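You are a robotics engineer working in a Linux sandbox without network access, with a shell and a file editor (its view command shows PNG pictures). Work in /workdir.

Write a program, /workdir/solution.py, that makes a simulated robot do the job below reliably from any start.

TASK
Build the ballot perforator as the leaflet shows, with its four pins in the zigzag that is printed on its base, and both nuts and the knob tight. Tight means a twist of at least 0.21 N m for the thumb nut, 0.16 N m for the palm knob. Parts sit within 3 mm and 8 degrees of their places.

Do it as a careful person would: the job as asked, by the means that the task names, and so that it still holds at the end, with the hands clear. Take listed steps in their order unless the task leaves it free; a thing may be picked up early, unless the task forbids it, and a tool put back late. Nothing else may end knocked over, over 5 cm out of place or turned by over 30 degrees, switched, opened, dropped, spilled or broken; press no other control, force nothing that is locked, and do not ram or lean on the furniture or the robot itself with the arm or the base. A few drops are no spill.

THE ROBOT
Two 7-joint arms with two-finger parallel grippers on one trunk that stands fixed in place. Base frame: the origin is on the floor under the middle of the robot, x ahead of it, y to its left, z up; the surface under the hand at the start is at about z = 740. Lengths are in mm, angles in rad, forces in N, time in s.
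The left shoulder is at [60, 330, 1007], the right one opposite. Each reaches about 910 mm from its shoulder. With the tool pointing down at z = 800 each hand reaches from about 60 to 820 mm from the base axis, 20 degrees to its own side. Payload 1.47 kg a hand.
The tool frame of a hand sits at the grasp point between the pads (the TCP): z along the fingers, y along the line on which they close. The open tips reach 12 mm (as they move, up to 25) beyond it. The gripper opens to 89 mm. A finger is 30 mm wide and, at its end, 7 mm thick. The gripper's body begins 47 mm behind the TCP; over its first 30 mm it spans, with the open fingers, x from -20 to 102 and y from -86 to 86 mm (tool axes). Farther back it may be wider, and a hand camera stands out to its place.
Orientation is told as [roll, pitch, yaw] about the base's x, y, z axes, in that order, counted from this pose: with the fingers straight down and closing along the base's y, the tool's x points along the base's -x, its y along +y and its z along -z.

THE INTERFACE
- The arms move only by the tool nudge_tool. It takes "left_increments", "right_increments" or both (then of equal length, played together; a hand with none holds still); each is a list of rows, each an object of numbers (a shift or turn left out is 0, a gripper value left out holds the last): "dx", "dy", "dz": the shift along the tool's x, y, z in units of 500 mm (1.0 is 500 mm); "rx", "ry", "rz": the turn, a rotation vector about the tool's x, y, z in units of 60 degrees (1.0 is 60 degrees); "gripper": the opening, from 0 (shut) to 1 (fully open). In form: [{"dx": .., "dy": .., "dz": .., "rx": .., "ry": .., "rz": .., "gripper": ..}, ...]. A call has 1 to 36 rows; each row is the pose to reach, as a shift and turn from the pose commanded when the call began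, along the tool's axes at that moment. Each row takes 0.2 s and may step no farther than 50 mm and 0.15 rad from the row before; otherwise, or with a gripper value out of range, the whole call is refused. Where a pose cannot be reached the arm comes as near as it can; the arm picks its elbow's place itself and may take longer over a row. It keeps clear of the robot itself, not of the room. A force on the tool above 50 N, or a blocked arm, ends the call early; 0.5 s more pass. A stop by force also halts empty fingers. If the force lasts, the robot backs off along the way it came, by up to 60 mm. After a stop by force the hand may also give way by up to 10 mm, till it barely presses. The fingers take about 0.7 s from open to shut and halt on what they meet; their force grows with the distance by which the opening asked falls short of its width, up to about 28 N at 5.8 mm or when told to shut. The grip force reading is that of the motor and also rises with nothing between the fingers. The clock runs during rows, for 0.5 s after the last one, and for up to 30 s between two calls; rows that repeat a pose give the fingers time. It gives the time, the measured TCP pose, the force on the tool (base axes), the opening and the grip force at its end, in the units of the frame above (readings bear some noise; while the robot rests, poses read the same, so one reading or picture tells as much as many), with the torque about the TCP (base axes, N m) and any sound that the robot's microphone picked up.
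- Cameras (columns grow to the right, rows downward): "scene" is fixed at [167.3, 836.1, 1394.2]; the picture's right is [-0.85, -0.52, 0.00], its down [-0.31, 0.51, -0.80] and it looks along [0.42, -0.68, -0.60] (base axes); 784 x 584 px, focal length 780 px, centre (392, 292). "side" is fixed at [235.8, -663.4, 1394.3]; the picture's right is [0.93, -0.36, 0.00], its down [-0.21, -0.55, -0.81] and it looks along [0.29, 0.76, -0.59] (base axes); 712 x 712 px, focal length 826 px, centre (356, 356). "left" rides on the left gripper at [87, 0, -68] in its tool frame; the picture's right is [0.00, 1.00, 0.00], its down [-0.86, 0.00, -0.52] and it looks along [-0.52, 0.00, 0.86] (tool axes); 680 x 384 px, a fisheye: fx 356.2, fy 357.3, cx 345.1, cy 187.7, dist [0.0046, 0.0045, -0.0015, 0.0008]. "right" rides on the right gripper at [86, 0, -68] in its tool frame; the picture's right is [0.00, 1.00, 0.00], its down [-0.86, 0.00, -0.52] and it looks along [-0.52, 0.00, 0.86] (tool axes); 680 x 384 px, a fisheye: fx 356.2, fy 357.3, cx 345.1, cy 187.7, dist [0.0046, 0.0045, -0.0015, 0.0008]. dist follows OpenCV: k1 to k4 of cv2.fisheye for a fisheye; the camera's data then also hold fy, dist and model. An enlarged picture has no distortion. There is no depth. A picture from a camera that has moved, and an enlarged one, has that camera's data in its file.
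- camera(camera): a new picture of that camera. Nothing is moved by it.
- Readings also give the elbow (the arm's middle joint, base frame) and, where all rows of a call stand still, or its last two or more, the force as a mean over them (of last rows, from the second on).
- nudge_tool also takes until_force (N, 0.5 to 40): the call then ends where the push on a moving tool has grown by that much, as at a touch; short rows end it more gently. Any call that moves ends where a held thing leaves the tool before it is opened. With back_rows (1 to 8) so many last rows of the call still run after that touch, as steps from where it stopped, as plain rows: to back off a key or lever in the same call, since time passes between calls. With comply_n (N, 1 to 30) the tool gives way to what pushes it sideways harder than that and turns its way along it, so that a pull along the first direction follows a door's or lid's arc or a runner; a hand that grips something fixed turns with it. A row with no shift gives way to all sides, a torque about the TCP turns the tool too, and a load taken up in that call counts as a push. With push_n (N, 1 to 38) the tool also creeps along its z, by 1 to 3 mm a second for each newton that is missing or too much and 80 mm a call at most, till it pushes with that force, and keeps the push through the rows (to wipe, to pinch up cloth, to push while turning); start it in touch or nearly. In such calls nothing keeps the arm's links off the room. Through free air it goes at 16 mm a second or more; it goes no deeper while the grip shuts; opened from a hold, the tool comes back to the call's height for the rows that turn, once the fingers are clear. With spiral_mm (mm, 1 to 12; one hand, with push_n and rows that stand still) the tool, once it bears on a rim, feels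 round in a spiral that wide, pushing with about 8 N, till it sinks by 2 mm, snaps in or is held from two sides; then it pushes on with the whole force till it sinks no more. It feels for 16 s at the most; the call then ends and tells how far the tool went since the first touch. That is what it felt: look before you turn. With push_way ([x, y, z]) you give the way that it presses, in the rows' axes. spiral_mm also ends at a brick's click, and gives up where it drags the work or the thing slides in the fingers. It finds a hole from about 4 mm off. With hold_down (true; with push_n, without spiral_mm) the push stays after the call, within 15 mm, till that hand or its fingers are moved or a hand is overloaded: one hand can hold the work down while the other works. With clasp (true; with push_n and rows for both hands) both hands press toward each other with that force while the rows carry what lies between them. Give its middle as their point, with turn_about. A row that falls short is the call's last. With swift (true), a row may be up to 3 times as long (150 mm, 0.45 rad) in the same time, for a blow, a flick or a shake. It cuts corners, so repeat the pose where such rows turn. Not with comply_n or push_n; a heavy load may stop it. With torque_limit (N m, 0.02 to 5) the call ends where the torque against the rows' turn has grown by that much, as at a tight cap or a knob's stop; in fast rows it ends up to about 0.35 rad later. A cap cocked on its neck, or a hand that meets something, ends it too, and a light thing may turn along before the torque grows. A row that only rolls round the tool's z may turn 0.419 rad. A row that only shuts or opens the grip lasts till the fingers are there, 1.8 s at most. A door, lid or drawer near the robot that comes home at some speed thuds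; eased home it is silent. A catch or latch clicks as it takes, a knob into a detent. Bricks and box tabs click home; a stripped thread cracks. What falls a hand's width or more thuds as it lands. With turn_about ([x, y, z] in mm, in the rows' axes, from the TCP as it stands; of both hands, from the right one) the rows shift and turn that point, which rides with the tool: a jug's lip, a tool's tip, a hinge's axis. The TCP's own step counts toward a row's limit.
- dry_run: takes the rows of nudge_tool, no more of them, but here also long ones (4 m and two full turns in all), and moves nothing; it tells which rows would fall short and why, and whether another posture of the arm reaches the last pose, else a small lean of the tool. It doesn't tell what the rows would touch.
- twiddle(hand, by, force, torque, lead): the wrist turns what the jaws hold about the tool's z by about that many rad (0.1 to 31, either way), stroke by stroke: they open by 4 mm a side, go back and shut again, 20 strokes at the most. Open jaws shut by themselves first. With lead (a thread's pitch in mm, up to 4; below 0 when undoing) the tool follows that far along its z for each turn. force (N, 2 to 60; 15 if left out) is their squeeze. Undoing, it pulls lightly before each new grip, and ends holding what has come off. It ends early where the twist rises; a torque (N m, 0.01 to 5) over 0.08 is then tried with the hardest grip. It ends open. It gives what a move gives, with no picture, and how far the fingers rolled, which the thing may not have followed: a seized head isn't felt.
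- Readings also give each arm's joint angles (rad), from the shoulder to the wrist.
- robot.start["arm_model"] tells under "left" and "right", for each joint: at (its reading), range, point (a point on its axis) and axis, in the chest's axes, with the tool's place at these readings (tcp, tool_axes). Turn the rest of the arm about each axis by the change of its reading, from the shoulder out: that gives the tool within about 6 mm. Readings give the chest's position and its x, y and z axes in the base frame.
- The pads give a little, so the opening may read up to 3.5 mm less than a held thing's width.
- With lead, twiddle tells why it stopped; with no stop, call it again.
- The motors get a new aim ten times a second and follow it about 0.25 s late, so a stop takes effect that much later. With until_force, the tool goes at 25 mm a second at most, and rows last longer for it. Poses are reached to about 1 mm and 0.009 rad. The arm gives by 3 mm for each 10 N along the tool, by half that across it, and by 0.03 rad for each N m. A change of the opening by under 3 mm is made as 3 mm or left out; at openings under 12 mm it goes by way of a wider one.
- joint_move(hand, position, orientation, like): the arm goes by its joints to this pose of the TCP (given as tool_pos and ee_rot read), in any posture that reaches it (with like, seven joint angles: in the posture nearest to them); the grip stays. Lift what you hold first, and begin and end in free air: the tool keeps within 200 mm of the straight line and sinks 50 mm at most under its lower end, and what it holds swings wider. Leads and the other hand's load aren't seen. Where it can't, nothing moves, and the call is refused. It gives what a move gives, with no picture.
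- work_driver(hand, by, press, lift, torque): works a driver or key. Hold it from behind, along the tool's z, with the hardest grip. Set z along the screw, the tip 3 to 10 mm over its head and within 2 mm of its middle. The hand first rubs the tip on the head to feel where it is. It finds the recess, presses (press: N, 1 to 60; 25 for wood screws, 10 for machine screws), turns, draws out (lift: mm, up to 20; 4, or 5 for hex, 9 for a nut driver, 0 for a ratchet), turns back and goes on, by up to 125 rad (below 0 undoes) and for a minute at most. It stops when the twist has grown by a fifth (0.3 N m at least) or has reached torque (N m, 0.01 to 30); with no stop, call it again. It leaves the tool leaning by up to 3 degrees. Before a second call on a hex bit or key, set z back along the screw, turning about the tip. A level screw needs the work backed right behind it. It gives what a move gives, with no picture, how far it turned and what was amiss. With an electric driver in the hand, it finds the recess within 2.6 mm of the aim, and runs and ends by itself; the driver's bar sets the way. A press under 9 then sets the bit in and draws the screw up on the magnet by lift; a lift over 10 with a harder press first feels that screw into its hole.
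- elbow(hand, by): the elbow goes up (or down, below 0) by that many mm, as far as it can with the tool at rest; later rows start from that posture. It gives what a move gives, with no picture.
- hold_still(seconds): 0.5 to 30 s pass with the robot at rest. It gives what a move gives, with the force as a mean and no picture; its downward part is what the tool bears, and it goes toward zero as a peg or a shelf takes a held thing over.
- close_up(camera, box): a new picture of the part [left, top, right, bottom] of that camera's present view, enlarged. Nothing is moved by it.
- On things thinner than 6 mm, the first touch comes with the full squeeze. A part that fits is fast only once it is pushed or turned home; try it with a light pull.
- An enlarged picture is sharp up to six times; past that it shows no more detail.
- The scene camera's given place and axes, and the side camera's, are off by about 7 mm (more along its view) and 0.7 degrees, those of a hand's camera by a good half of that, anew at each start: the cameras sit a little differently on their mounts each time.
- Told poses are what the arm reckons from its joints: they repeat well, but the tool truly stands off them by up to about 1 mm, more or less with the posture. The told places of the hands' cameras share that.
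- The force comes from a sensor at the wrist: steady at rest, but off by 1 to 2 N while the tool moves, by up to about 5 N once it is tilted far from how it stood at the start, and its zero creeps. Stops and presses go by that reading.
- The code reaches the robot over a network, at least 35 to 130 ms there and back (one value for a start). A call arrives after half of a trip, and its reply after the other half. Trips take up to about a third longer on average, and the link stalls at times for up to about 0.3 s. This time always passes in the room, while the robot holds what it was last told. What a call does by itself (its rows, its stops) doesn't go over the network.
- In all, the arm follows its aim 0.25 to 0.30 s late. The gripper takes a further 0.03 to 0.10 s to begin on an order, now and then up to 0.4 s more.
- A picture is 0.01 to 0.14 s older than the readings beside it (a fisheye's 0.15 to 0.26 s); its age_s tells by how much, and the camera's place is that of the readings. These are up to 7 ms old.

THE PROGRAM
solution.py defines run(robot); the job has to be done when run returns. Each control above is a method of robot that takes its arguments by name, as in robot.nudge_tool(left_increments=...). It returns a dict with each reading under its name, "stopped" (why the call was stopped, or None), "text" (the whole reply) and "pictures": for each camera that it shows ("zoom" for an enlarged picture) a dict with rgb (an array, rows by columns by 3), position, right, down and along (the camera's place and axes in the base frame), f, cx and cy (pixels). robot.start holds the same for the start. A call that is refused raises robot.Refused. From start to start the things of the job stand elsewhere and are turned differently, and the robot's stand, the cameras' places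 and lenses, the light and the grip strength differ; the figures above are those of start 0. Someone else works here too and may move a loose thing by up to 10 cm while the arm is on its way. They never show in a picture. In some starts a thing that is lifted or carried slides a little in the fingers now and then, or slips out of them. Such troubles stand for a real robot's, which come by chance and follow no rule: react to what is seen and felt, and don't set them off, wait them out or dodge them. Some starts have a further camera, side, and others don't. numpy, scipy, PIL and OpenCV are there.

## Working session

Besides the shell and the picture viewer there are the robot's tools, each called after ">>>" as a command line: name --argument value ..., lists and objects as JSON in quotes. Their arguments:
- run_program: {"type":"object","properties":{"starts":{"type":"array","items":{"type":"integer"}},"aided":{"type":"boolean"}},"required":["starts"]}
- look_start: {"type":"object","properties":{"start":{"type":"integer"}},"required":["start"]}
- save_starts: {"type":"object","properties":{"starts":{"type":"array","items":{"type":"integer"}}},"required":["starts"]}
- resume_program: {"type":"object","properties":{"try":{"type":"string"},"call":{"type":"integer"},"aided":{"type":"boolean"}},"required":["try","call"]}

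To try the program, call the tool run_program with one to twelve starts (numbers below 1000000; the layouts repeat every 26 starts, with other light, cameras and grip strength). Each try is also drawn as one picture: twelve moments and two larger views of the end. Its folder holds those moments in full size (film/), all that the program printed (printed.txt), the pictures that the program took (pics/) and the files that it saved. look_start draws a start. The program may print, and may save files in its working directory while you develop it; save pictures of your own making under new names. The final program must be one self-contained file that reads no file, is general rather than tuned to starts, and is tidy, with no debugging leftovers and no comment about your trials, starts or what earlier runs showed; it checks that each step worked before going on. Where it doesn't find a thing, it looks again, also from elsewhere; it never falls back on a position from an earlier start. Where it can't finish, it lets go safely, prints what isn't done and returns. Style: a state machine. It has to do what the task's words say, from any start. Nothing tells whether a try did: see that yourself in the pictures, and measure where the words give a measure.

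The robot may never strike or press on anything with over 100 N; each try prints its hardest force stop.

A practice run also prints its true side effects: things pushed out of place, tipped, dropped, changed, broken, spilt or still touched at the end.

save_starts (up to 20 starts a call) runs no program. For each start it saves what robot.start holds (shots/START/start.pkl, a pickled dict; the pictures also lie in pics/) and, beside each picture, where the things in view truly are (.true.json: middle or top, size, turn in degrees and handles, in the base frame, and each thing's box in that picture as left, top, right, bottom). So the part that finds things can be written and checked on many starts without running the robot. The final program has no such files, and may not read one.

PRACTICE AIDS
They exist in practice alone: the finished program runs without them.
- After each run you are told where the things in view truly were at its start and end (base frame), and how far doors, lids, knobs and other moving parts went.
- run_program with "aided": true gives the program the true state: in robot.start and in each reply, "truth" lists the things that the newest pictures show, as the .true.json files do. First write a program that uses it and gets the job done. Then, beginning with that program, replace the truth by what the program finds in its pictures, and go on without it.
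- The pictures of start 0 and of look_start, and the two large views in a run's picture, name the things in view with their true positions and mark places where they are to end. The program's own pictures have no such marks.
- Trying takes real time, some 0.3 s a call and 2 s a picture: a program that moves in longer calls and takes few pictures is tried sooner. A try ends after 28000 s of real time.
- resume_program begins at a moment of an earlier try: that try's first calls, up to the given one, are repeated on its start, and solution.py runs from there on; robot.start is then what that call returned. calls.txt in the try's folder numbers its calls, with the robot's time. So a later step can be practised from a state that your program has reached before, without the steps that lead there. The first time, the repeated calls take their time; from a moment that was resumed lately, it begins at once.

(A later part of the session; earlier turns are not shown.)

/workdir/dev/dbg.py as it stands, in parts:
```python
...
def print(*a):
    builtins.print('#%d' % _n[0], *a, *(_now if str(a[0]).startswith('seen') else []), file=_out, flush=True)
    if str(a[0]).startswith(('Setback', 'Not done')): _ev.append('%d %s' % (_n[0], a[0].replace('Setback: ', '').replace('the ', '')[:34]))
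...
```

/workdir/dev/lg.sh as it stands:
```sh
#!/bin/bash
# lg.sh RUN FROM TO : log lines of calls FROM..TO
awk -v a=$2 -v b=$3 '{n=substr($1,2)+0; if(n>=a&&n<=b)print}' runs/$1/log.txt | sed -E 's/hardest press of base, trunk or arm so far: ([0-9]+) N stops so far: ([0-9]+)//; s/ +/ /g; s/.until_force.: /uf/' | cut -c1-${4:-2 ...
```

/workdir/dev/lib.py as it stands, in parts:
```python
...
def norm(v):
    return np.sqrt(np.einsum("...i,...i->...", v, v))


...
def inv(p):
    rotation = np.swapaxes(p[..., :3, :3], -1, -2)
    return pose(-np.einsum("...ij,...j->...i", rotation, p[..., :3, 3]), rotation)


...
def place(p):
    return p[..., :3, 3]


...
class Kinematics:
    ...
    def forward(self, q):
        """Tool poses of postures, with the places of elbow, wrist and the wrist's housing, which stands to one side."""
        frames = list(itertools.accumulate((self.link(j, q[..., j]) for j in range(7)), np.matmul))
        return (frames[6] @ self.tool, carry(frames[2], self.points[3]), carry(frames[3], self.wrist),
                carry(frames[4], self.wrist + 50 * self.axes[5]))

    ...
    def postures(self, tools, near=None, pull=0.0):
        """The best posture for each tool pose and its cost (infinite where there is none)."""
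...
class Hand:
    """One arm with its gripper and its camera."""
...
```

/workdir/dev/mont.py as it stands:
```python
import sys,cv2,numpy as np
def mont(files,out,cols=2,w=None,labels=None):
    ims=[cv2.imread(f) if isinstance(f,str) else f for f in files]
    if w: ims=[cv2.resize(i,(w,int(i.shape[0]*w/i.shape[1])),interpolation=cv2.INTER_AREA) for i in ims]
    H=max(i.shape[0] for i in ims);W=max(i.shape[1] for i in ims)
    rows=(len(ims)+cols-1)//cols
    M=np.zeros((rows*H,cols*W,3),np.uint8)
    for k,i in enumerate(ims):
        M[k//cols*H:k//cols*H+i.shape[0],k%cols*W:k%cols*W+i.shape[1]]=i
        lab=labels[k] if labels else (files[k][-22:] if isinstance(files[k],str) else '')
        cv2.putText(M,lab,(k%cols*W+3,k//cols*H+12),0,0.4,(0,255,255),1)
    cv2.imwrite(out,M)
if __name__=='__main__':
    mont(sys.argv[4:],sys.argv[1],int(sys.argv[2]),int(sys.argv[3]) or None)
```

```bash
cd /workdir && cat > dev/pins_used.py <<'E'
import sys,pickle,glob,re,numpy as np
for d in sys.argv[1:]:
    D=pickle.load(open(d+'/dbg.pkl','rb')); L=open(d+'/log.txt').read().split('\n')
    for i,l in enumerate(L):
        if re.match(r'#\d+ insert',l):
            n=int(l.split()[0][1:]); fs=[f for f in D['fits'] if f['n']==n and f['kind']=='marking pin']
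            if not fs: continue
            v=D['views'][n]; ld=np.linalg.inv(v['tool'])@fs[0]['pose']; s=np.array([87,0,-68])-ld[:3,3]; s/=np.linalg.norm(s)
            nxt=next(x for x in L[i:] if 'probed' in x or 'Setback' in x)
            print(d[5:],n,v['hand'][0],'axis',ld[:3,2].round(2),'sight %.0f'%np.degrees(np.arccos(s@ld[:3,2])),'tilt %.0f'%np.degrees(np.arccos(-v['tool'][2,2])),'q %.2f'%fs[0]['q'],'calls',int(nxt.split()[0][1:])-n)
E
python dev/pins_used.py runs/021_start{17,20,21,22} runs/015_start{6,11} 2>&1 | tail -30; cat src/50_ground.py | head -80
```

```text
021_start17 207 r axis [ 0.99 -0.01 -0.13] sight 34 tilt 83 q 0.77 calls 2
021_start17 236 l axis [ 0.99 -0.   -0.12] sight 34 tilt 83 q 0.73 calls 2
021_start17 294 r axis [ 0.99 -0.   -0.12] sight 35 tilt 83 q 0.79 calls 2
021_start17 361 r axis [ 0.86  0.01 -0.5 ] sight 18 tilt 59 q 0.67 calls 2
021_start20 463 l axis [ 0.99 -0.01 -0.12] sight 35 tilt 83 q 0.82 calls 2
021_start20 492 l axis [ 0.99 -0.01 -0.12] sight 35 tilt 83 q 0.83 calls 2
021_start20 519 r axis [ 0.93  0.   -0.38] sight 26 tilt 67 q 0.75 calls 2
021_start20 573 l axis [ 0.99 -0.01 -0.12] sight 34 tilt 83 q 0.70 calls 2
021_start21 358 r axis [ 0.99  0.   -0.12] sight 34 tilt 83 q 0.79 calls 2
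021_start21 396 r axis [ 0.98 -0.   -0.17] sight 31 tilt 83 q 0.77 calls 2
021_start21 425 l axis [ 0.99  0.   -0.12] sight 36 tilt 83 q 0.77 calls 2
021_start21 455 l axis [ 0.92 -0.   -0.39] sight 25 tilt 67 q 0.78 calls 2
021_start22 299 r axis [ 0.99 -0.   -0.12] sight 35 tilt 83 q 0.78 calls 2
021_start22 331 l axis [ 0.99 -0.   -0.12] sight 34 tilt 83 q 0.75 calls 2
021_start22 360 l axis [ 0.99  0.   -0.12] sight 34 tilt 84 q 0.78 calls 2
021_start22 407 l axis [ 0.6  -0.01 -0.8 ] sight 3 tilt 37 q 0.84 calls 38
021_start22 474 r axis [ 0.86 -0.01 -0.51] sight 18 tilt 59 q 0.71 calls 2
015_start6 312 l axis [ 0.99  0.01 -0.12] sight 35 tilt 83 q 0.76 calls 2
015_start6 342 l axis [ 0.99 -0.01 -0.11] sight 35 tilt 83 q 0.76 calls 2
015_start6 375 l axis [ 0.99 -0.   -0.12] sight 35 tilt 83 q 0.84 calls 2
015_start6 403 r axis [ 0.99  0.   -0.12] sight 35 tilt 83 q 0.71 calls 2
015_start11 236 r axis [ 0.99 -0.   -0.14] sight 33 tilt 84 q 0.79 calls 2
015_start11 263 l axis [ 0.97  0.   -0.26] sight 31 tilt 76 q 0.85 calls 2
# ---------------------------------------------------------------------------------------------- room to move

@functools.cache
def gripper_points(opening):
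    """Points on the fingers and on the rest of the hand."""
    solids = gripper(opening).solids
    return (np.concatenate([solid.skin(7.0) for solid in solids[:4]]),
            np.concatenate([solid.skin(13.0) for solid in solids[4:]]))


class Ground:
    """How high things reach over each spot of the table, widened by any margin."""

    # Margin round the fingers, margin round and under the rest of the hand, and the cost of not having them.
    TIERS = ((1, 3, 2, np.inf), (3, 5, 4, 3.0), (5, 9, 7, 0.8), (9, 15, 12, 0.3))
    ARM_RADIUS = 55

    def __init__(self, things):
        self.things, self.origin = things, AREA[0] - 150
        heights = np.full((np.ptp(AREA, axis=0) / CELL + 300 / CELL).astype(int), TABLE, np.float32)
        for thing in things:
            corners = (carry(thing.pose, thing.kind.hull)[:, :2] - self.origin) / CELL
            (i, j), (k, m) = np.clip([corners.min(0) - 1, corners.max(0) + 3], 0, heights.shape).astype(int)
            places = (self.origin + CELL * grid(range(i, k), range(j, m))).reshape(k - i, m - j, 2)
            heights[i:k, j:m] = np.maximum(heights[i:k, j:m], top_heights(thing, places, 1.0) - 1.0)
        self.maps = {1: heights}

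    def widened(self, margin):
        if margin not in self.maps:
            shape = cv2.MORPH_RECT if margin > 30 else cv2.MORPH_ELLIPSE
            self.maps[margin] = cv2.dilate(self.maps[1], cv2.getStructuringElement(shape, (margin, margin)))
        return self.maps[margin]

    def gap(self, points, margin):
        """The least height of a set of points (or of each in a stack) over what lies within a margin of them."""
        heights = self.widened(margin)
        i, j = (np.clip((points[..., k] - self.origin[k]) / CELL + 0.5, 0, heights.shape[k] - 1).astype(int) for k in (0, 1))
        return np.min(points[..., 2] - heights[i, j], -1)

    def crowding(self, tools, opening):
        """A cost for each tool pose that grows as the hand nears things, and is infinite where it meets them."""
        fingers, body = gripper_points(round(opening))
        costs = np.where(self.gap(carry(tools, fingers), 1) > 0.3, 0.0, np.inf)
        free = np.flatnonzero(costs == 0)
        for some in np.array_split(free, len(free) // 200 + 1):
            tips, rest = carry(tools[some], fingers), carry(tools[some], body)
            for near, far, under, cost in self.TIERS:
                costs[some] += np.where((self.gap(tips, near) < 0.3) | (self.gap(rest, far) < under), cost, 0)
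        return costs

    def arm_room(self, arm, postures):
        """By how much forearm and wrist stay clear of things and of the arm's own column."""
        tools, elbows, wrists, housings = arm.forward(postures)
        points = np.concatenate([np.linspace(elbows, housings, 6, axis=1), np.linspace(elbows, wrists, 6, axis=1),
                                 np.linspace(wrists, carry(tools, -240 * Z), 3, axis=1)], 1)
        column = norm(np.maximum(points[:, -3:] - arm.shoulder, (-np.inf, -np.inf, 0))).min(1)
        return np.minimum(self.gap(points, self.ARM_RADIUS) - self.ARM_RADIUS, column - 160)

    def clears_hand(self, tools, opening, load, margin):
        """Whether the hand and what it carries keep a margin from everything at each of these poses."""
        points = np.concatenate([*gripper_points(round(opening)), load])
        return self.gap(carry(tools, points), margin) > margin

    def room(self, places):
        """How far places on the table are from the nearest thing, or from the strip along its edge."""
        distances = ndimage.distance_transform_edt(self.maps[1] <= TABLE) * CELL
        edge = np.minimum(places[:, :2] - AREA[0], AREA[1] - places[:, :2]).min(1) - 60
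        return np.minimum(distances[tuple(((places[:, :2] - self.origin) / CELL).astype(int).T)], edge)

    def free_spots(self, radius, count):
        """Places on the table, well apart, that have room round them and that both arms reach."""
        places = grid(np.arange(350, 660, 20), np.arange(-300, 600, 20))
        merit = np.minimum(self.room(places), radius + 70) - 0.1 * norm(places - (470, 60))
        for _ in range(count):
            best = places[merit.argmax()]
            merit[norm(places - best) < 120] = -np.inf
            yield np.array([*best, TABLE])
```

```bash
cd /workdir && cat src/40_vision.py; cat dev/mock.py | head -90; cat dev/par.sh
```

```text
# ---------------------------------------------------------------------------------------------- pictures

@dataclass
class Camera:
    """A hand's camera: where it is said to sit, where it was measured to sit, and how it sees the table's colour."""
    told: np.ndarray
    mount: np.ndarray
    table_hue: np.ndarray = None


def log_colours(rgb, floor):
    """Lightness, redness and blueness on a log scale, so that shade changes the first one only."""
    red, green, blue = np.moveaxis(np.log(rgb.astype(np.float32) + floor), -1, 0)
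    return np.dstack([(red + green + blue) / 3, red - green, blue - green])


def sample(image, pixels):
    pixels = pixels.astype(np.float32)
    return cv2.remap(image, pixels[..., 0], pixels[..., 1], cv2.INTER_LINEAR, borderMode=cv2.BORDER_REPLICATE)


class View:
    """One enlarged picture of a hand's camera."""

    def __init__(self, picture, camera, tool, opening):
        self.rgb, self.f = picture["rgb"], picture["f"]
        self.centre = np.array([picture["cx"], picture["cy"]]) - 0.5
        self.camera, self.tool = camera, tool
        self.fingers = Thing(Kind("fingers", "black", gripper(round(opening)).solids[:11]), tool)
        self.colours = log_colours(self.rgb, 14.0)

    @property
    def pose(self):
        return self.tool @ self.camera.mount

    def project(self, points):
        local = carry(inv(self.pose), points)
        return self.centre + self.f * local[..., :2] / np.maximum(local[..., 2:], 1.0)

    def rays(self, pixels):
        return np.concatenate([(pixels - self.centre) / self.f, np.ones_like(pixels[..., :1])], -1) @ self.pose[:3, :3].T

    def holds(self, pixels, border=4):
        return np.all((pixels > border) & (pixels < np.array(self.rgb.shape[1::-1]) - 1 - border), -1)


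def visible_edges(thing, eye, others, step):
    """Samples of the edges of a thing that can be seen from a point: places, directions and weights."""
    kind, local = thing.kind, carry(inv(thing.pose), eye)
    rows = np.concatenate([item.edges(local, step) for item in kind.solids + kind.marks])
    points = carry(thing.pose, rows[:, :3])
    way, far = unit(points - eye), norm(points - eye)
    free = kind.entry(thing.pose, eye, way, -0.15) > far
    for other in others:
        offset = other.middle - eye
        if other is not thing and np.any(norm(np.cross(way, offset)) < other.kind.size / 2 + 2):
            free &= other.kind.entry(other.pose, eye, way, 0.7) > far - 2.5
    return points[free], rows[free, 3:6] @ thing.pose[:3, :3].T, rows[free, 6]


def motion(points, normals, frame):
    """How far samples move across their edges for a small shift and turn in a frame's axes."""
    normals = normals @ frame[:3, :3]
    return np.c_[normals, np.cross(carry(inv(frame), points), normals)]


class Probe:
    """The edges that a picture shows within some mm to either side of a thing's expected edges."""

    def __init__(self, thing, view, others, reach):
        eye = place(view.pose)
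        points, ways, weights = visible_edges(thing, eye, [*others, view.fingers], thing.kind.size / 60)
        pixels = view.project(points)
        inside = view.holds(pixels)
        points, ways, pixels, self.weights = points[inside], ways[inside], pixels[inside], weights[inside]
        self.view, self.points, self.normals = view, points, unit(np.cross(ways, points - eye))
        self.pixel = carry(inv(view.pose), thing.middle)[2].clip(30) / view.f
        self.step = max(0.7 * self.pixel, reach / 40)
        count = int(reach / self.step) + 7
        self.offsets = np.arange(-count, count + 1) * self.step
        self.strength = self.found = np.zeros((0, len(self.offsets)))
        if len(points):
            self.scan(pixels, unit(view.project(points + 0.1 * ways) - pixels))

    def scan(self, pixels, along):
        across = along[:, ::-1] * (1, -1)
        across = across * np.sum((self.view.project(self.points + self.normals) - pixels) * across, 1)[:, None]
        coarse = self.step / self.pixel
        image = cv2.GaussianBlur(self.view.colours, (0, 0), 0.5 * coarse) if coarse > 1.2 else self.view.colours
        spots = pixels[:, None] + self.offsets[:, None] * across[:, None]
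        profile = np.mean([sample(image, spots + k * along[:, None]) for k in (-3, -1.5, 0, 1.5, 3)], 0)
        sharp, soft = (ndimage.gaussian_filter1d(profile, width, 1, order=1) for width in (1.2, 4.0))
        slope = norm((sharp - soft) * (1, 1.5, 1.5)) * (np.sum(sharp * (sharp - soft), -1) > 0)
        before, after = np.roll(slope, 1, 1), np.roll(slope, -1, 1)
        peak = (slope > before) & (slope >= after) & self.view.holds(spots, 2)
        peak[:, :3] = peak[:, -3:] = False
        above_noise = np.maximum(slope - 0.003, 0)
        self.strength = peak * above_noise / (above_noise + 0.012)
        self.found = self.offsets + peak * self.step * (after - before) / (4 * slope - 2 * before - 2 * after + 1e-9)

    def nearest(self, expected, tolerance):
        """For each sample the most likely edge near its expected offset, and how much it counts."""
        tolerance = max(tolerance, 0.8 * self.pixel)
        merit = self.strength * np.exp(-0.5 * ((self.found - np.reshape(expected, (-1, 1))) / tolerance) ** 2)
        rows, best = np.arange(len(merit)), merit.argmax(1)
        return self.found[rows, best], merit[rows, best] * self.weights

    def merits(self, shifts, tolerance):
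        """The support for each of many sets of offsets."""
        span = np.arange(-int(2.5 * tolerance / self.step) - 1, int(2.5 * tolerance / self.step) + 2)
        bell = -0.5 * (span * self.step / max(tolerance, self.step)) ** 2
        table = np.exp(ndimage.grey_dilation(np.log(self.strength + 1e-3), structure=bell[None]))
        table[:, [0, -1]] = 0
        columns = np.clip(np.rint((shifts - self.offsets[0]) / self.step), 0, table.shape[1] - 1).astype(int)
        return table[np.arange(len(table)), columns] @ self.weights


EDGE_NOISE = 0.5  # mm; more than one sample's scatter, since neighbours err together
SIZE_NOISE = 0.015  # by what share gloss and blur make a small round part look larger or smaller


def settle(probes, motions, start, spread, pull, tolerances):
    """Robust least squares: the change that brings the samples onto edges, drawn lightly toward `pull`."""
    change = start
    for tolerance in tolerances:
        normal, right = np.diag(spread ** -2.0), pull / spread ** 2
        for probe, rates in zip(probes, motions):
            found, weight = probe.nearest(rates @ change, tolerance)
            normal = normal + rates.T * weight @ rates / EDGE_NOISE ** 2
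            right = right + rates.T * weight @ found / EDGE_NOISE ** 2
        change = np.linalg.solve(normal, right)
    return change


def search(probes, motions, spread, reach):
    """A narrowing random search for the change with the most support."""
    random = np.random.default_rng(0)
    changes = random.normal(size=(700, len(spread))) * spread * random.uniform(0, 1.2, (700, 1))
    for tolerance in reach * np.geomspace(0.16, 0.04, 6):
        merit = sum(probe.merits(changes @ rates.T, tolerance) for probe, rates in zip(probes, motions))
        merit = merit * (1 - 0.004 * np.sum((changes / spread) ** 2, 1))
        best = changes[np.argsort(-merit)[:30]]
        a, b, c = best[random.integers(30, size=(3, 400))]
        changes = np.vstack([best, a + (b - c) * random.uniform(0, 0.8, (400, len(spread)))])
    return best[0]


def support(probes):
    """The share of the expected edges that the pictures show, from 0 to 1."""
    return (sum(probe.nearest(0.0, 0.35)[1].sum() for probe in probes)
            / (sum(probe.weights.sum() for probe in probes) + 5))


def fit(thing, views, others, reach, spread, axes=np.eye(3)):
    """The pose near a thing's own that best explains the pictures, and its support.

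    spread says how far it may be off (three shifts, three turns in degrees, along the given axes).
    """
    spread = np.r_[spread[:3], rad(spread[3:]), SIZE_NOISE * thing.kind.round] + 1e-5
    trial, total = Thing(thing.kind, thing.pose), np.zeros(7)
    others = [other for other in others if other is not thing]
    for share in (1.0, 0.4, 0.15, 0.0):
        near = max(share * reach, 1.0)
        probes = [Probe(trial, view, others, near) for view in views]
        frame = pose(trial.middle, axes)
        motions = [np.c_[motion(probe.points, probe.normals, frame), np.sum(probe.normals * (probe.points - trial.middle), 1)]
                   for probe in probes]
        change = search(probes, motions, share * spread, near) if near > 1 else np.zeros(7)
        change = settle(probes, motions, change, spread, -total, [max(0.3, 0.06 * near)] * 2 + [0.2] * 2)[:6]
        trial.pose, total[:6] = frame @ twist(change) @ inv(frame) @ trial.pose, total[:6] + change
    return trial.pose, support([Probe(trial, view, others, 1.0) for view in views])


ARM_ERROR = np.r_[[0.25] * 3, [0.001] * 3]  # how far a told pose of a hand may be from the true one


def calibrate(camera, thing, views, others):
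    """Finds where a camera truly sits, and where a thing on the table stands that it saw from several sides.

    Returns how far each useful view still misses the thing.
    """
    spread = np.r_[3.5, 3.5, 8.0, [0.008] * 3, 10, 10, 0.5, 1e-5, 1e-5, 0.1]
    marks = []
    for view in views:
        seen, quality = fit(thing, [view], others, 20, (7, 7, 5, 0.6, 0.6, 2))
        probe = Probe(Thing(thing.kind, seen), view, [other for other in others if other is not thing], 1.0)
        found, weight = probe.nearest(0.0, 0.3)
        if quality > 0.4:
            edge = probe.points + found[:, None] * probe.normals
            marks.append((view, carry(inv(seen), probe.points), carry(inv(view.pose), edge),
                          probe.normals @ view.pose[:3, :3], weight / EDGE_NOISE ** 2))
    misses = np.zeros(len(marks))
    for tolerance in (50, 50, 2, 1, 0.5, 0.5):
        moved = inv(camera.told) @ camera.mount
        total = np.r_[place(moved), rotvec(moved), 0, 0, thing.pose[2, 3] - TABLE, 0, 0, 0]
        normal, right = np.diag(spread ** -2.0), -total / spread ** 2
        for k, (view, model, edge, normals, weight) in enumerate(marks):
            points, normals = carry(thing.pose, model), normals @ view.pose[:3, :3].T
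            miss = np.sum((carry(view.pose, edge) - points) * normals, 1)
            rows = np.c_[-motion(points, normals, view.pose), motion(points, normals, thing.pose), miss]
            sums = rows.T * weight @ rows
            slack = np.diag((ARM_ERROR * (1 + (misses[k] / tolerance) ** 2)) ** -2.0)
            sums -= sums[:, :6] @ np.linalg.solve(sums[:6, :6] + slack, sums[:6])
            normal, right = normal + sums[:12, :12], right + sums[:12, 12]
            misses[k] = np.sqrt(np.average(miss ** 2, weights=weight))
        change = np.linalg.solve(normal, right)
        camera.mount, thing.pose = camera.mount @ twist(change[:6]), thing.pose @ twist(change[6:])
    return misses


"""kinematic mock with perfect perception: mock.py START...  (uses things{S}.pkl)"""
from ld import *; import time,types,traceback,builtins
ALL={k.name:k for k in [*KINDS.values(),LEAFLET]}
class Mock:
    class Refused(Exception): pass
    def __init__(s,n):
        s.start=pickle.load(open(f'/workdir/shots/{n}/start.pkl','rb')); s.r={k:v for k,v in s.start.items() if k!='pictures'}; s.r.update(stopped=None,text=''); s.n=0
        s.H={h:Hand(types.SimpleNamespace(robot=s,readings=s.r),h) for h in HANDS}; s.T=[Thing(ALL[k],p) for k,p in pickle.load(open(f'/workdir/dev/things{n}.pkl','rb'))]; s.held={}; s.notes=[]; s.strokes=[]
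    def put(s,h,T,q=None):
        H=s.H[h]; Q,_=H.arm.solutions(T[None]); Q=Q[((Q>H.arm.limits[:,0])&(Q<H.arm.limits[:,1])).all(1)]
        if not len(Q): s.notes.append('unreachable row'); return
        q=Q[norm(Q-(H.joints if q is None else q)).argmin()]
        s.r[h+'_tool_pos']=place(T).tolist(); s.r[h+'_ee_rot']=Rotation.from_matrix(T[:3,:3]@DOWN).as_euler('xyz').tolist(); s.r[h+'_joint angles']=q.tolist()
        if h in s.held: s.held[h][0].pose=T@s.held[h][1]
    def done(s,**k): s.n+=1; assert s.n<1500,'too many calls'; return dict(s.r,**k)
    def nudge_tool(s,left_increments=None,right_increments=None,**k):
        h='left' if left_increments else 'right'; rows=left_increments or right_increments; row=rows[-1]; H=s.H[h]; T0=H.pose
        C=pose(k.get('turn_about',(0,0,0))); s.r[h+'_torque']=[0,0,0]
        for r in rows[::max(1,len(rows)//(9 if 'turn_about' in k else 2))][1:]+[row]: s.put(h,T0@C@twist(np.array([r.get(a,0) for a in ('dx','dy','dz','rx','ry','rz')])*np.r_[[500]*3,[np.pi/3]*3])@inv(C))
        if 'turn_about' in k and h in s.held:
            if 'push_n' in k: s.strokes.append(round(abs(row['rz'])*60))
            s.put(h,raised(H.pose,-min(abs(row['rz'])/6*1.25,s.held[h][0].pose[2,3]-827.6)))
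            if s.held[h][0].pose[2,3]<827.7: s.r[h+'_torque']=[0,0,.5]; return s.done(stopped='torque')
        if 'gripper' in row:
            w=row['gripper']*89
            if w==0:
                c=carry(H.pose,18*Z); t=min((t for t in s.T if t.kind.width),key=lambda t:norm(carry(t.pose,t.kind.waist*Z)-c))
                if norm(carry(t.pose,t.kind.waist*Z)-c)<45 and H.opening>t.kind.width: s.held[h]=(t,inv(H.pose)@t.pose); w=t.kind.width-1.5
            elif h in s.held:
                t=s.held.pop(h)[0]; B=[b for b in s.T if b.kind is BASE][0]
                if norm((t.middle-B.middle)[:2])>70: t.pose=pose((*t.middle[:2],740))@t.kind.lying(np.eye(4) if t.kind is NUT and t.pose[2,2]>.25 else t.pose)
                if norm((t.middle-B.middle)[:2])<70 and t.kind in (PIN,SLEEVE): t.pose=raised(t.pose,B.pose[2,3]+{PIN:72,SLEEVE:38}[t.kind]-t.pose[2,3])
            s.r[h+'_grip_width']=w; s.r[h+'_grasp_force']=28*(h in s.held)
        return s.done()
    def joint_move(s,hand,position,orientation,like): s.put(hand,pose(position,Rotation.from_euler('xyz',orientation).as_matrix()@DOWN),np.array(like)); return s.done()
    def hold_still(s,**k): return s.done()
    def twiddle(s,hand,**k):
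        if hand in s.held: s.put(hand,raised(s.H[hand].pose,826-s.held[hand][0].pose[2,3])); s.held.pop(hand)
        return s.done(text='the twist reached the torque')
    def close_up(s,camera,box):
        C=s.H[camera].pose@s.H[camera].camera.told; s.n+=1
        return dict(pictures=dict(zoom=dict(rgb=np.zeros((8,8,3),np.uint8),f=500,cx=4,cy=4,position=place(C),right=C[:3,0],down=C[:3,1],along=C[:3,2])))
def simulate(n,verbose=False,change=None):
    m=Mock(n); log=[]
    if change: change(m)
    def fit(thing,views,others,reach,spread,axes=None):
        t=min((t for t in m.T if t.kind is thing.kind),key=lambda t:norm(t.middle-thing.middle))
        if norm(t.middle-thing.middle)>25: return thing.pose,0.1
        S=t.pose@(spins(t.kind) if t.kind is not BASE else np.eye(4)[None]); return S[np.argmax([np.trace(inv(thing.pose)@x) for x in S])],0.8
    lib.fit=fit; lib.table_hue=lambda v:0; lib.calibrate=lambda *a:np.full(4,.2); lib.read_zigzag=lambda *a:PIN_HOLES[[1,2,5,6]]
    lib.find=lambda kind,views,known,count,*a:[Thing(kind,t.pose) for t in m.T if t.kind is kind and not any(k.kind is kind and norm((k.middle-t.middle)[:2])<8 for k in known)][:count]
    lib.presence=lambda t,*a:fit(t,0,0,0,0)[1]; lib.likely_places=lambda kind,v,known,count:[(t.pose,1) for t in lib.find(kind,v,known,count)]; lib.orient=lambda t,*a:fit(t,0,0,0,0)
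    lib.time=types.SimpleNamespace(sleep=lambda t:0); lib.print=lambda *a:pr(*a)
    def pr(*a):
        log.append(' '.join(map(str,a)))
        if str(a[0])=='SHOVE':
            m.notes.append('%s %s %.1f'%(a[1][-4:],a[2][:2].round(),a[3])); t=min(m.T,key=lambda t:norm(t.middle-a[2])); t.pose=pose(a[4]-8*unit(a[4]))@t.pose
    job=lib.Job(m); m.relays=[]; sd=job.set_down; job.set_down=lambda:(m.relays.append('%s%d>%d'%(job.hand.load.kind.name[-3:],np.degrees(np.arccos(job.hand.held.pose[2,2].clip(-1,1))),np.degrees(np.arccos(job.target[2,2].clip(-1,1))))),sd())[1]; m.job=job; t0=time.time(); err=''
    try: job.run()
    except Exception: err=traceback.format_exc()[-(900 if verbose else 330):]
    if verbose: builtins.print(*log[-40:],sep=' | ')
    builtins.print(n,'filled',len(job.filled),'calls',m.n,'%.0fs'%(time.time()-t0),'relays',m.relays,'strokes',min(m.strokes,default=0),m.notes[:5] or '',set(l for l in log if 'Setback' in l) or '',err,flush=True)
if __name__=='__main__':
    for n in sys.argv[1:]: simulate(int(n),'V' in os.environ)
#!/bin/bash
# par.sh script.py items... : runs the script on two cores
cd /workdir/dev; export OMP_NUM_THREADS=1 OPENBLAS_NUM_THREADS=1; s=$1; shift; a=("$@"); n=$(( (${#a[@]}+1)/2 ))
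python $s "${a[@]:0:$n}" > /tmp/a.txt 2>&1 & python $s "${a[@]:$n}" > /tmp/b.txt 2>&1; wait; cat /tmp/a.txt /tmp/b.txt
```

```bash
cd /workdir && for f in runs/0{12,15,17,19,21}_*/log.txt; do grep -B2 -A0 "REFUSED" $f | grep -vE "^--|fit " | sed -E 's/ +/ /g; s/joint_move joint_move was refused: //' | cut -c1-330 | sed "s/^/$(echo $f | cut -c6-16) /"; done | awk '!seen[$0]++' | head -24
```

```text
012_start11 #275 l joint p 597.1 55.3 930.4 F 0.0 0.3 -0.6 w 11.9 27.9
012_start11 #276 l joint p 526.4 116.8 943.7 F -0.1 0.0 0.0 w 11.9 27.6
012_start11 #277 REFUSED it found no way there; nothing moved
012_start11 #278 align
012_start11 #279 REFUSED it found no way there; nothing moved
012_start11 #280 align
012_start11 #281 REFUSED it found no way there; nothing moved
012_start11 #282 align
012_start11 #283 REFUSED it found no way there; nothing moved
012_start11 #284 align
012_start11 #285 REFUSED it found no way there; nothing moved
021_start20 #201 r joint p 432.1 201.4 993.6 F 0.3 -0.3 0.0 w 19.6 27.8
021_start20 #202 r joint p 430.0 179.5 1013.8 F 0.1 -0.6 -0.8 w 19.6 27.6
021_start20 #202 REFUSED it found no way there; nothing moved [ 1.63 0.83 -0.42 1.45 -1.09 1.46 2.2 ] from [1.508, 0.618, -0.314, 1.4, -0.946, 1.41, 1.407]
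021_start20 #203 align
021_start20 #203 REFUSED it found no way there; nothing moved [ 1.16 0.8 0.26 1.42 -1.4 1.74 1.83] from [1.508, 0.618, -0.314, 1.4, -0.946, 1.41, 1.407]
021_start20 #203 REFUSED it found no way there; nothing moved [ 0.82 0.98 0.84 1.44 -1.85 2.06 2.25] from [1.508, 0.618, -0.314, 1.4, -0.946, 1.41, 1.407]
021_start21 #259 set_down
021_start21 #260 l nudge 4 p 638.2 295.6 925.6 F -0.1 0.1 0.2 w 19.4 27.4
021_start21 #260 REFUSED it found no way there; nothing moved [-0.4 0.45 0.21 1.87 0.71 1.72 -2.5 ] from [-0.168, 0.569, 0.038, 1.426, 0.499, 1.405, 1.026]
021_start21 #447 l nudge 4 p 756.1 24.0 925.8 F -0.3 -0.5 0.2 w 12.2 27.9
021_start21 #448 l joint p 752.1 -50.1 939.8 F -0.4 -0.7 0.5 w 12.2 27.9
021_start21 #448 REFUSED it found no way there; nothing moved [ 0.79 0.52 0.02 2.11 1.33 -0.99 -0.55] from [0.642, 0.745, -0.112, 1.449, 0.803, 0.079, 1.114]sed: -e expression #1, char 17: unknown option to 's'
sed: -e expression #1, char 17: unknown option to 's'
sed: -e expression #1, char 17: unknown option to 's'
sed: -e expression #1, char 17: unknown option to 's'
```

```bash
cd /workdir && dev/lg.sh 021_start20 198 207 120 | grep -v fit; dev/lg.sh 021_start21 261 263 100; dev/lg.sh 021_start21 449 451 100; cd dev && cat > t_ref.py <<'E'
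from ld import *; import types
def H(n,h):
    s=pickle.load(open(f'/workdir/shots/{n}/start.pkl','rb')); r=types.SimpleNamespace(start=s); return Hand(types.SimpleNamespace(robot=r,readings=s),h)
np.set_printoptions(precision=2,suppress=True)
for n,h,a,b in [(20,'right',[1.508, 0.618, -0.314, 1.4, -0.946, 1.41, 1.407],[ 1.63,0.83,-0.42,1.45,-1.09,1.46,2.2 ]),(21,'left',[-0.168, 0.569, 0.038, 1.426, 0.499, 1.405, 1.026],[-0.4,0.45,0.21,1.87,0.71,1.72,-2.5 ]),(21,'left',[0.642, 0.745, -0.112, 1.449, 0.803, 0.079, 1.114],[ 0.79,0.52,0.02,2.11,1.33,-0.99,-0.55])]:
    A=H(n,h).arm
    for q in (a,b):
        t,e,w,_=A.forward(np.array(q)); print(h,place(t).round(),'z',t[:3,2],'elbow',e.round(),'wrist',w.round())
A=H(20,'left'); q=A.arm.postures(A.parked[None])[0][0]; print(q,[x.round() for x in A.arm.forward(q)[1:]]); print(A.arm.limits.T)
E
python t_ref.py
```

```text
#198 align
#199 r nudge 4 p 442.2 251.0 923.1 F 0.4 -0.1 -0.3 w 19.6 28.0
#200 r joint p 435.5 237.1 1025.7 F 0.6 -0.5 -0.8 w 19.6 27.6
#201 r joint p 432.1 201.4 993.6 F 0.3 -0.3 0.0 w 19.6 27.8
#202 r joint p 430.0 179.5 1013.8 F 0.1 -0.6 -0.8 w 19.6 27.6
#202 REFUSED joint_move joint_move was refused: it found no way there; nothing moved [ 1.63 0.83 -0.42 1.45 -1.09 1.46 2
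#202 Setback: joint_move was refused: it found no way there; nothing moved.
#202 recover
#202 inspect
#203 align
#203 REFUSED joint_move joint_move was refused: it found no way there; nothing moved [ 1.16 0.8 0.26 1.42 -1.4 1.74 1.83
#203 REFUSED joint_move joint_move was refused: it found no way there; nothing moved [ 0.82 0.98 0.84 1.44 -1.85 2.06 2.
#203 Setback: joint_move was refused: it found no way there; nothing moved.
#203 recover
#203 inspect
#204 set_down
#205 r joint p 456.2 -127.7 900.7 F 0.5 0.7 -0.2 w 19.2 28.6
#206 r joint p 400.6 -214.3 925.1 F 0.3 0.2 -0.6 w 19.2 27.5
#207 r nudge 3 p 399.4 -214.2 824.0 F 0.5 -0.2 -0.3 w 19.2 27.6
#261 fit buffer sleeve q 0.79 [0.01 0.07 0.19] [ 0.36 -0.02 -0.2 ]
#261 set_down
#262 l joint p 499.9 220.0 868.2 F 0.4 0.4 0.0 w 19.4 27.7
#263 l joint p 453.0 197.9 920.8 F 1.0 0.7 0.4 w 19.4 28.1
#449 fit marking pin q 0.73 [-0.03 -0.01 -0.01] [ 0.02 -0.02 0.05]
#449 align
#450 l joint p 795.1 107.8 1005.1 F -0.2 -0.9 0.7 w 12.2 27.9
#451 l joint p 598.3 150.6 938.6 F -0.5 -0.8 0.6 w 12.2 28.2
right [ 430.  179. 1014.] z [ 0.82 -0.37 -0.44] elbow [  89. -121. 1217.] wrist [ 210.  201. 1148.]
right [426. 174. 947.] z [ 0.9  -0.42 -0.15] elbow [  67.  -81. 1170.] wrist [ 184.  218. 1027.]
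left [638. 296. 925.] z [-0.14 -0.51 -0.85] elbow [ 260.  362. 1225.] wrist [ 601.  407. 1155.]
left [464. 238. 922.] z [-0.46 -0.8  -0.39] elbow [ 224.  388. 1248.] wrist [ 526.  436. 1075.]
left [752. -50. 940.] z [ 0.66 -0.42 -0.63] elbow [ 253.  193. 1187.] wrist [ 533.   30. 1051.]
left [588. 126. 938.] z [ 0.89  0.24 -0.39] elbow [ 194.  194. 1235.] wrist [355.  22. 974.]
[-0.74 -0.65 -0.02  2.34 -0.01  1.45 -0.75] [array([ -41.,  239., 1272.]), array([ 214.,  478., 1307.]), array([ 180.,  515., 1307.])]
[[-3.05 -2.02 -3.05 -0.05 -3.05 -1.66 -3.05]
 [ 3.05  2.06  3.05  3.16  3.05  3.11  3.05]]
```

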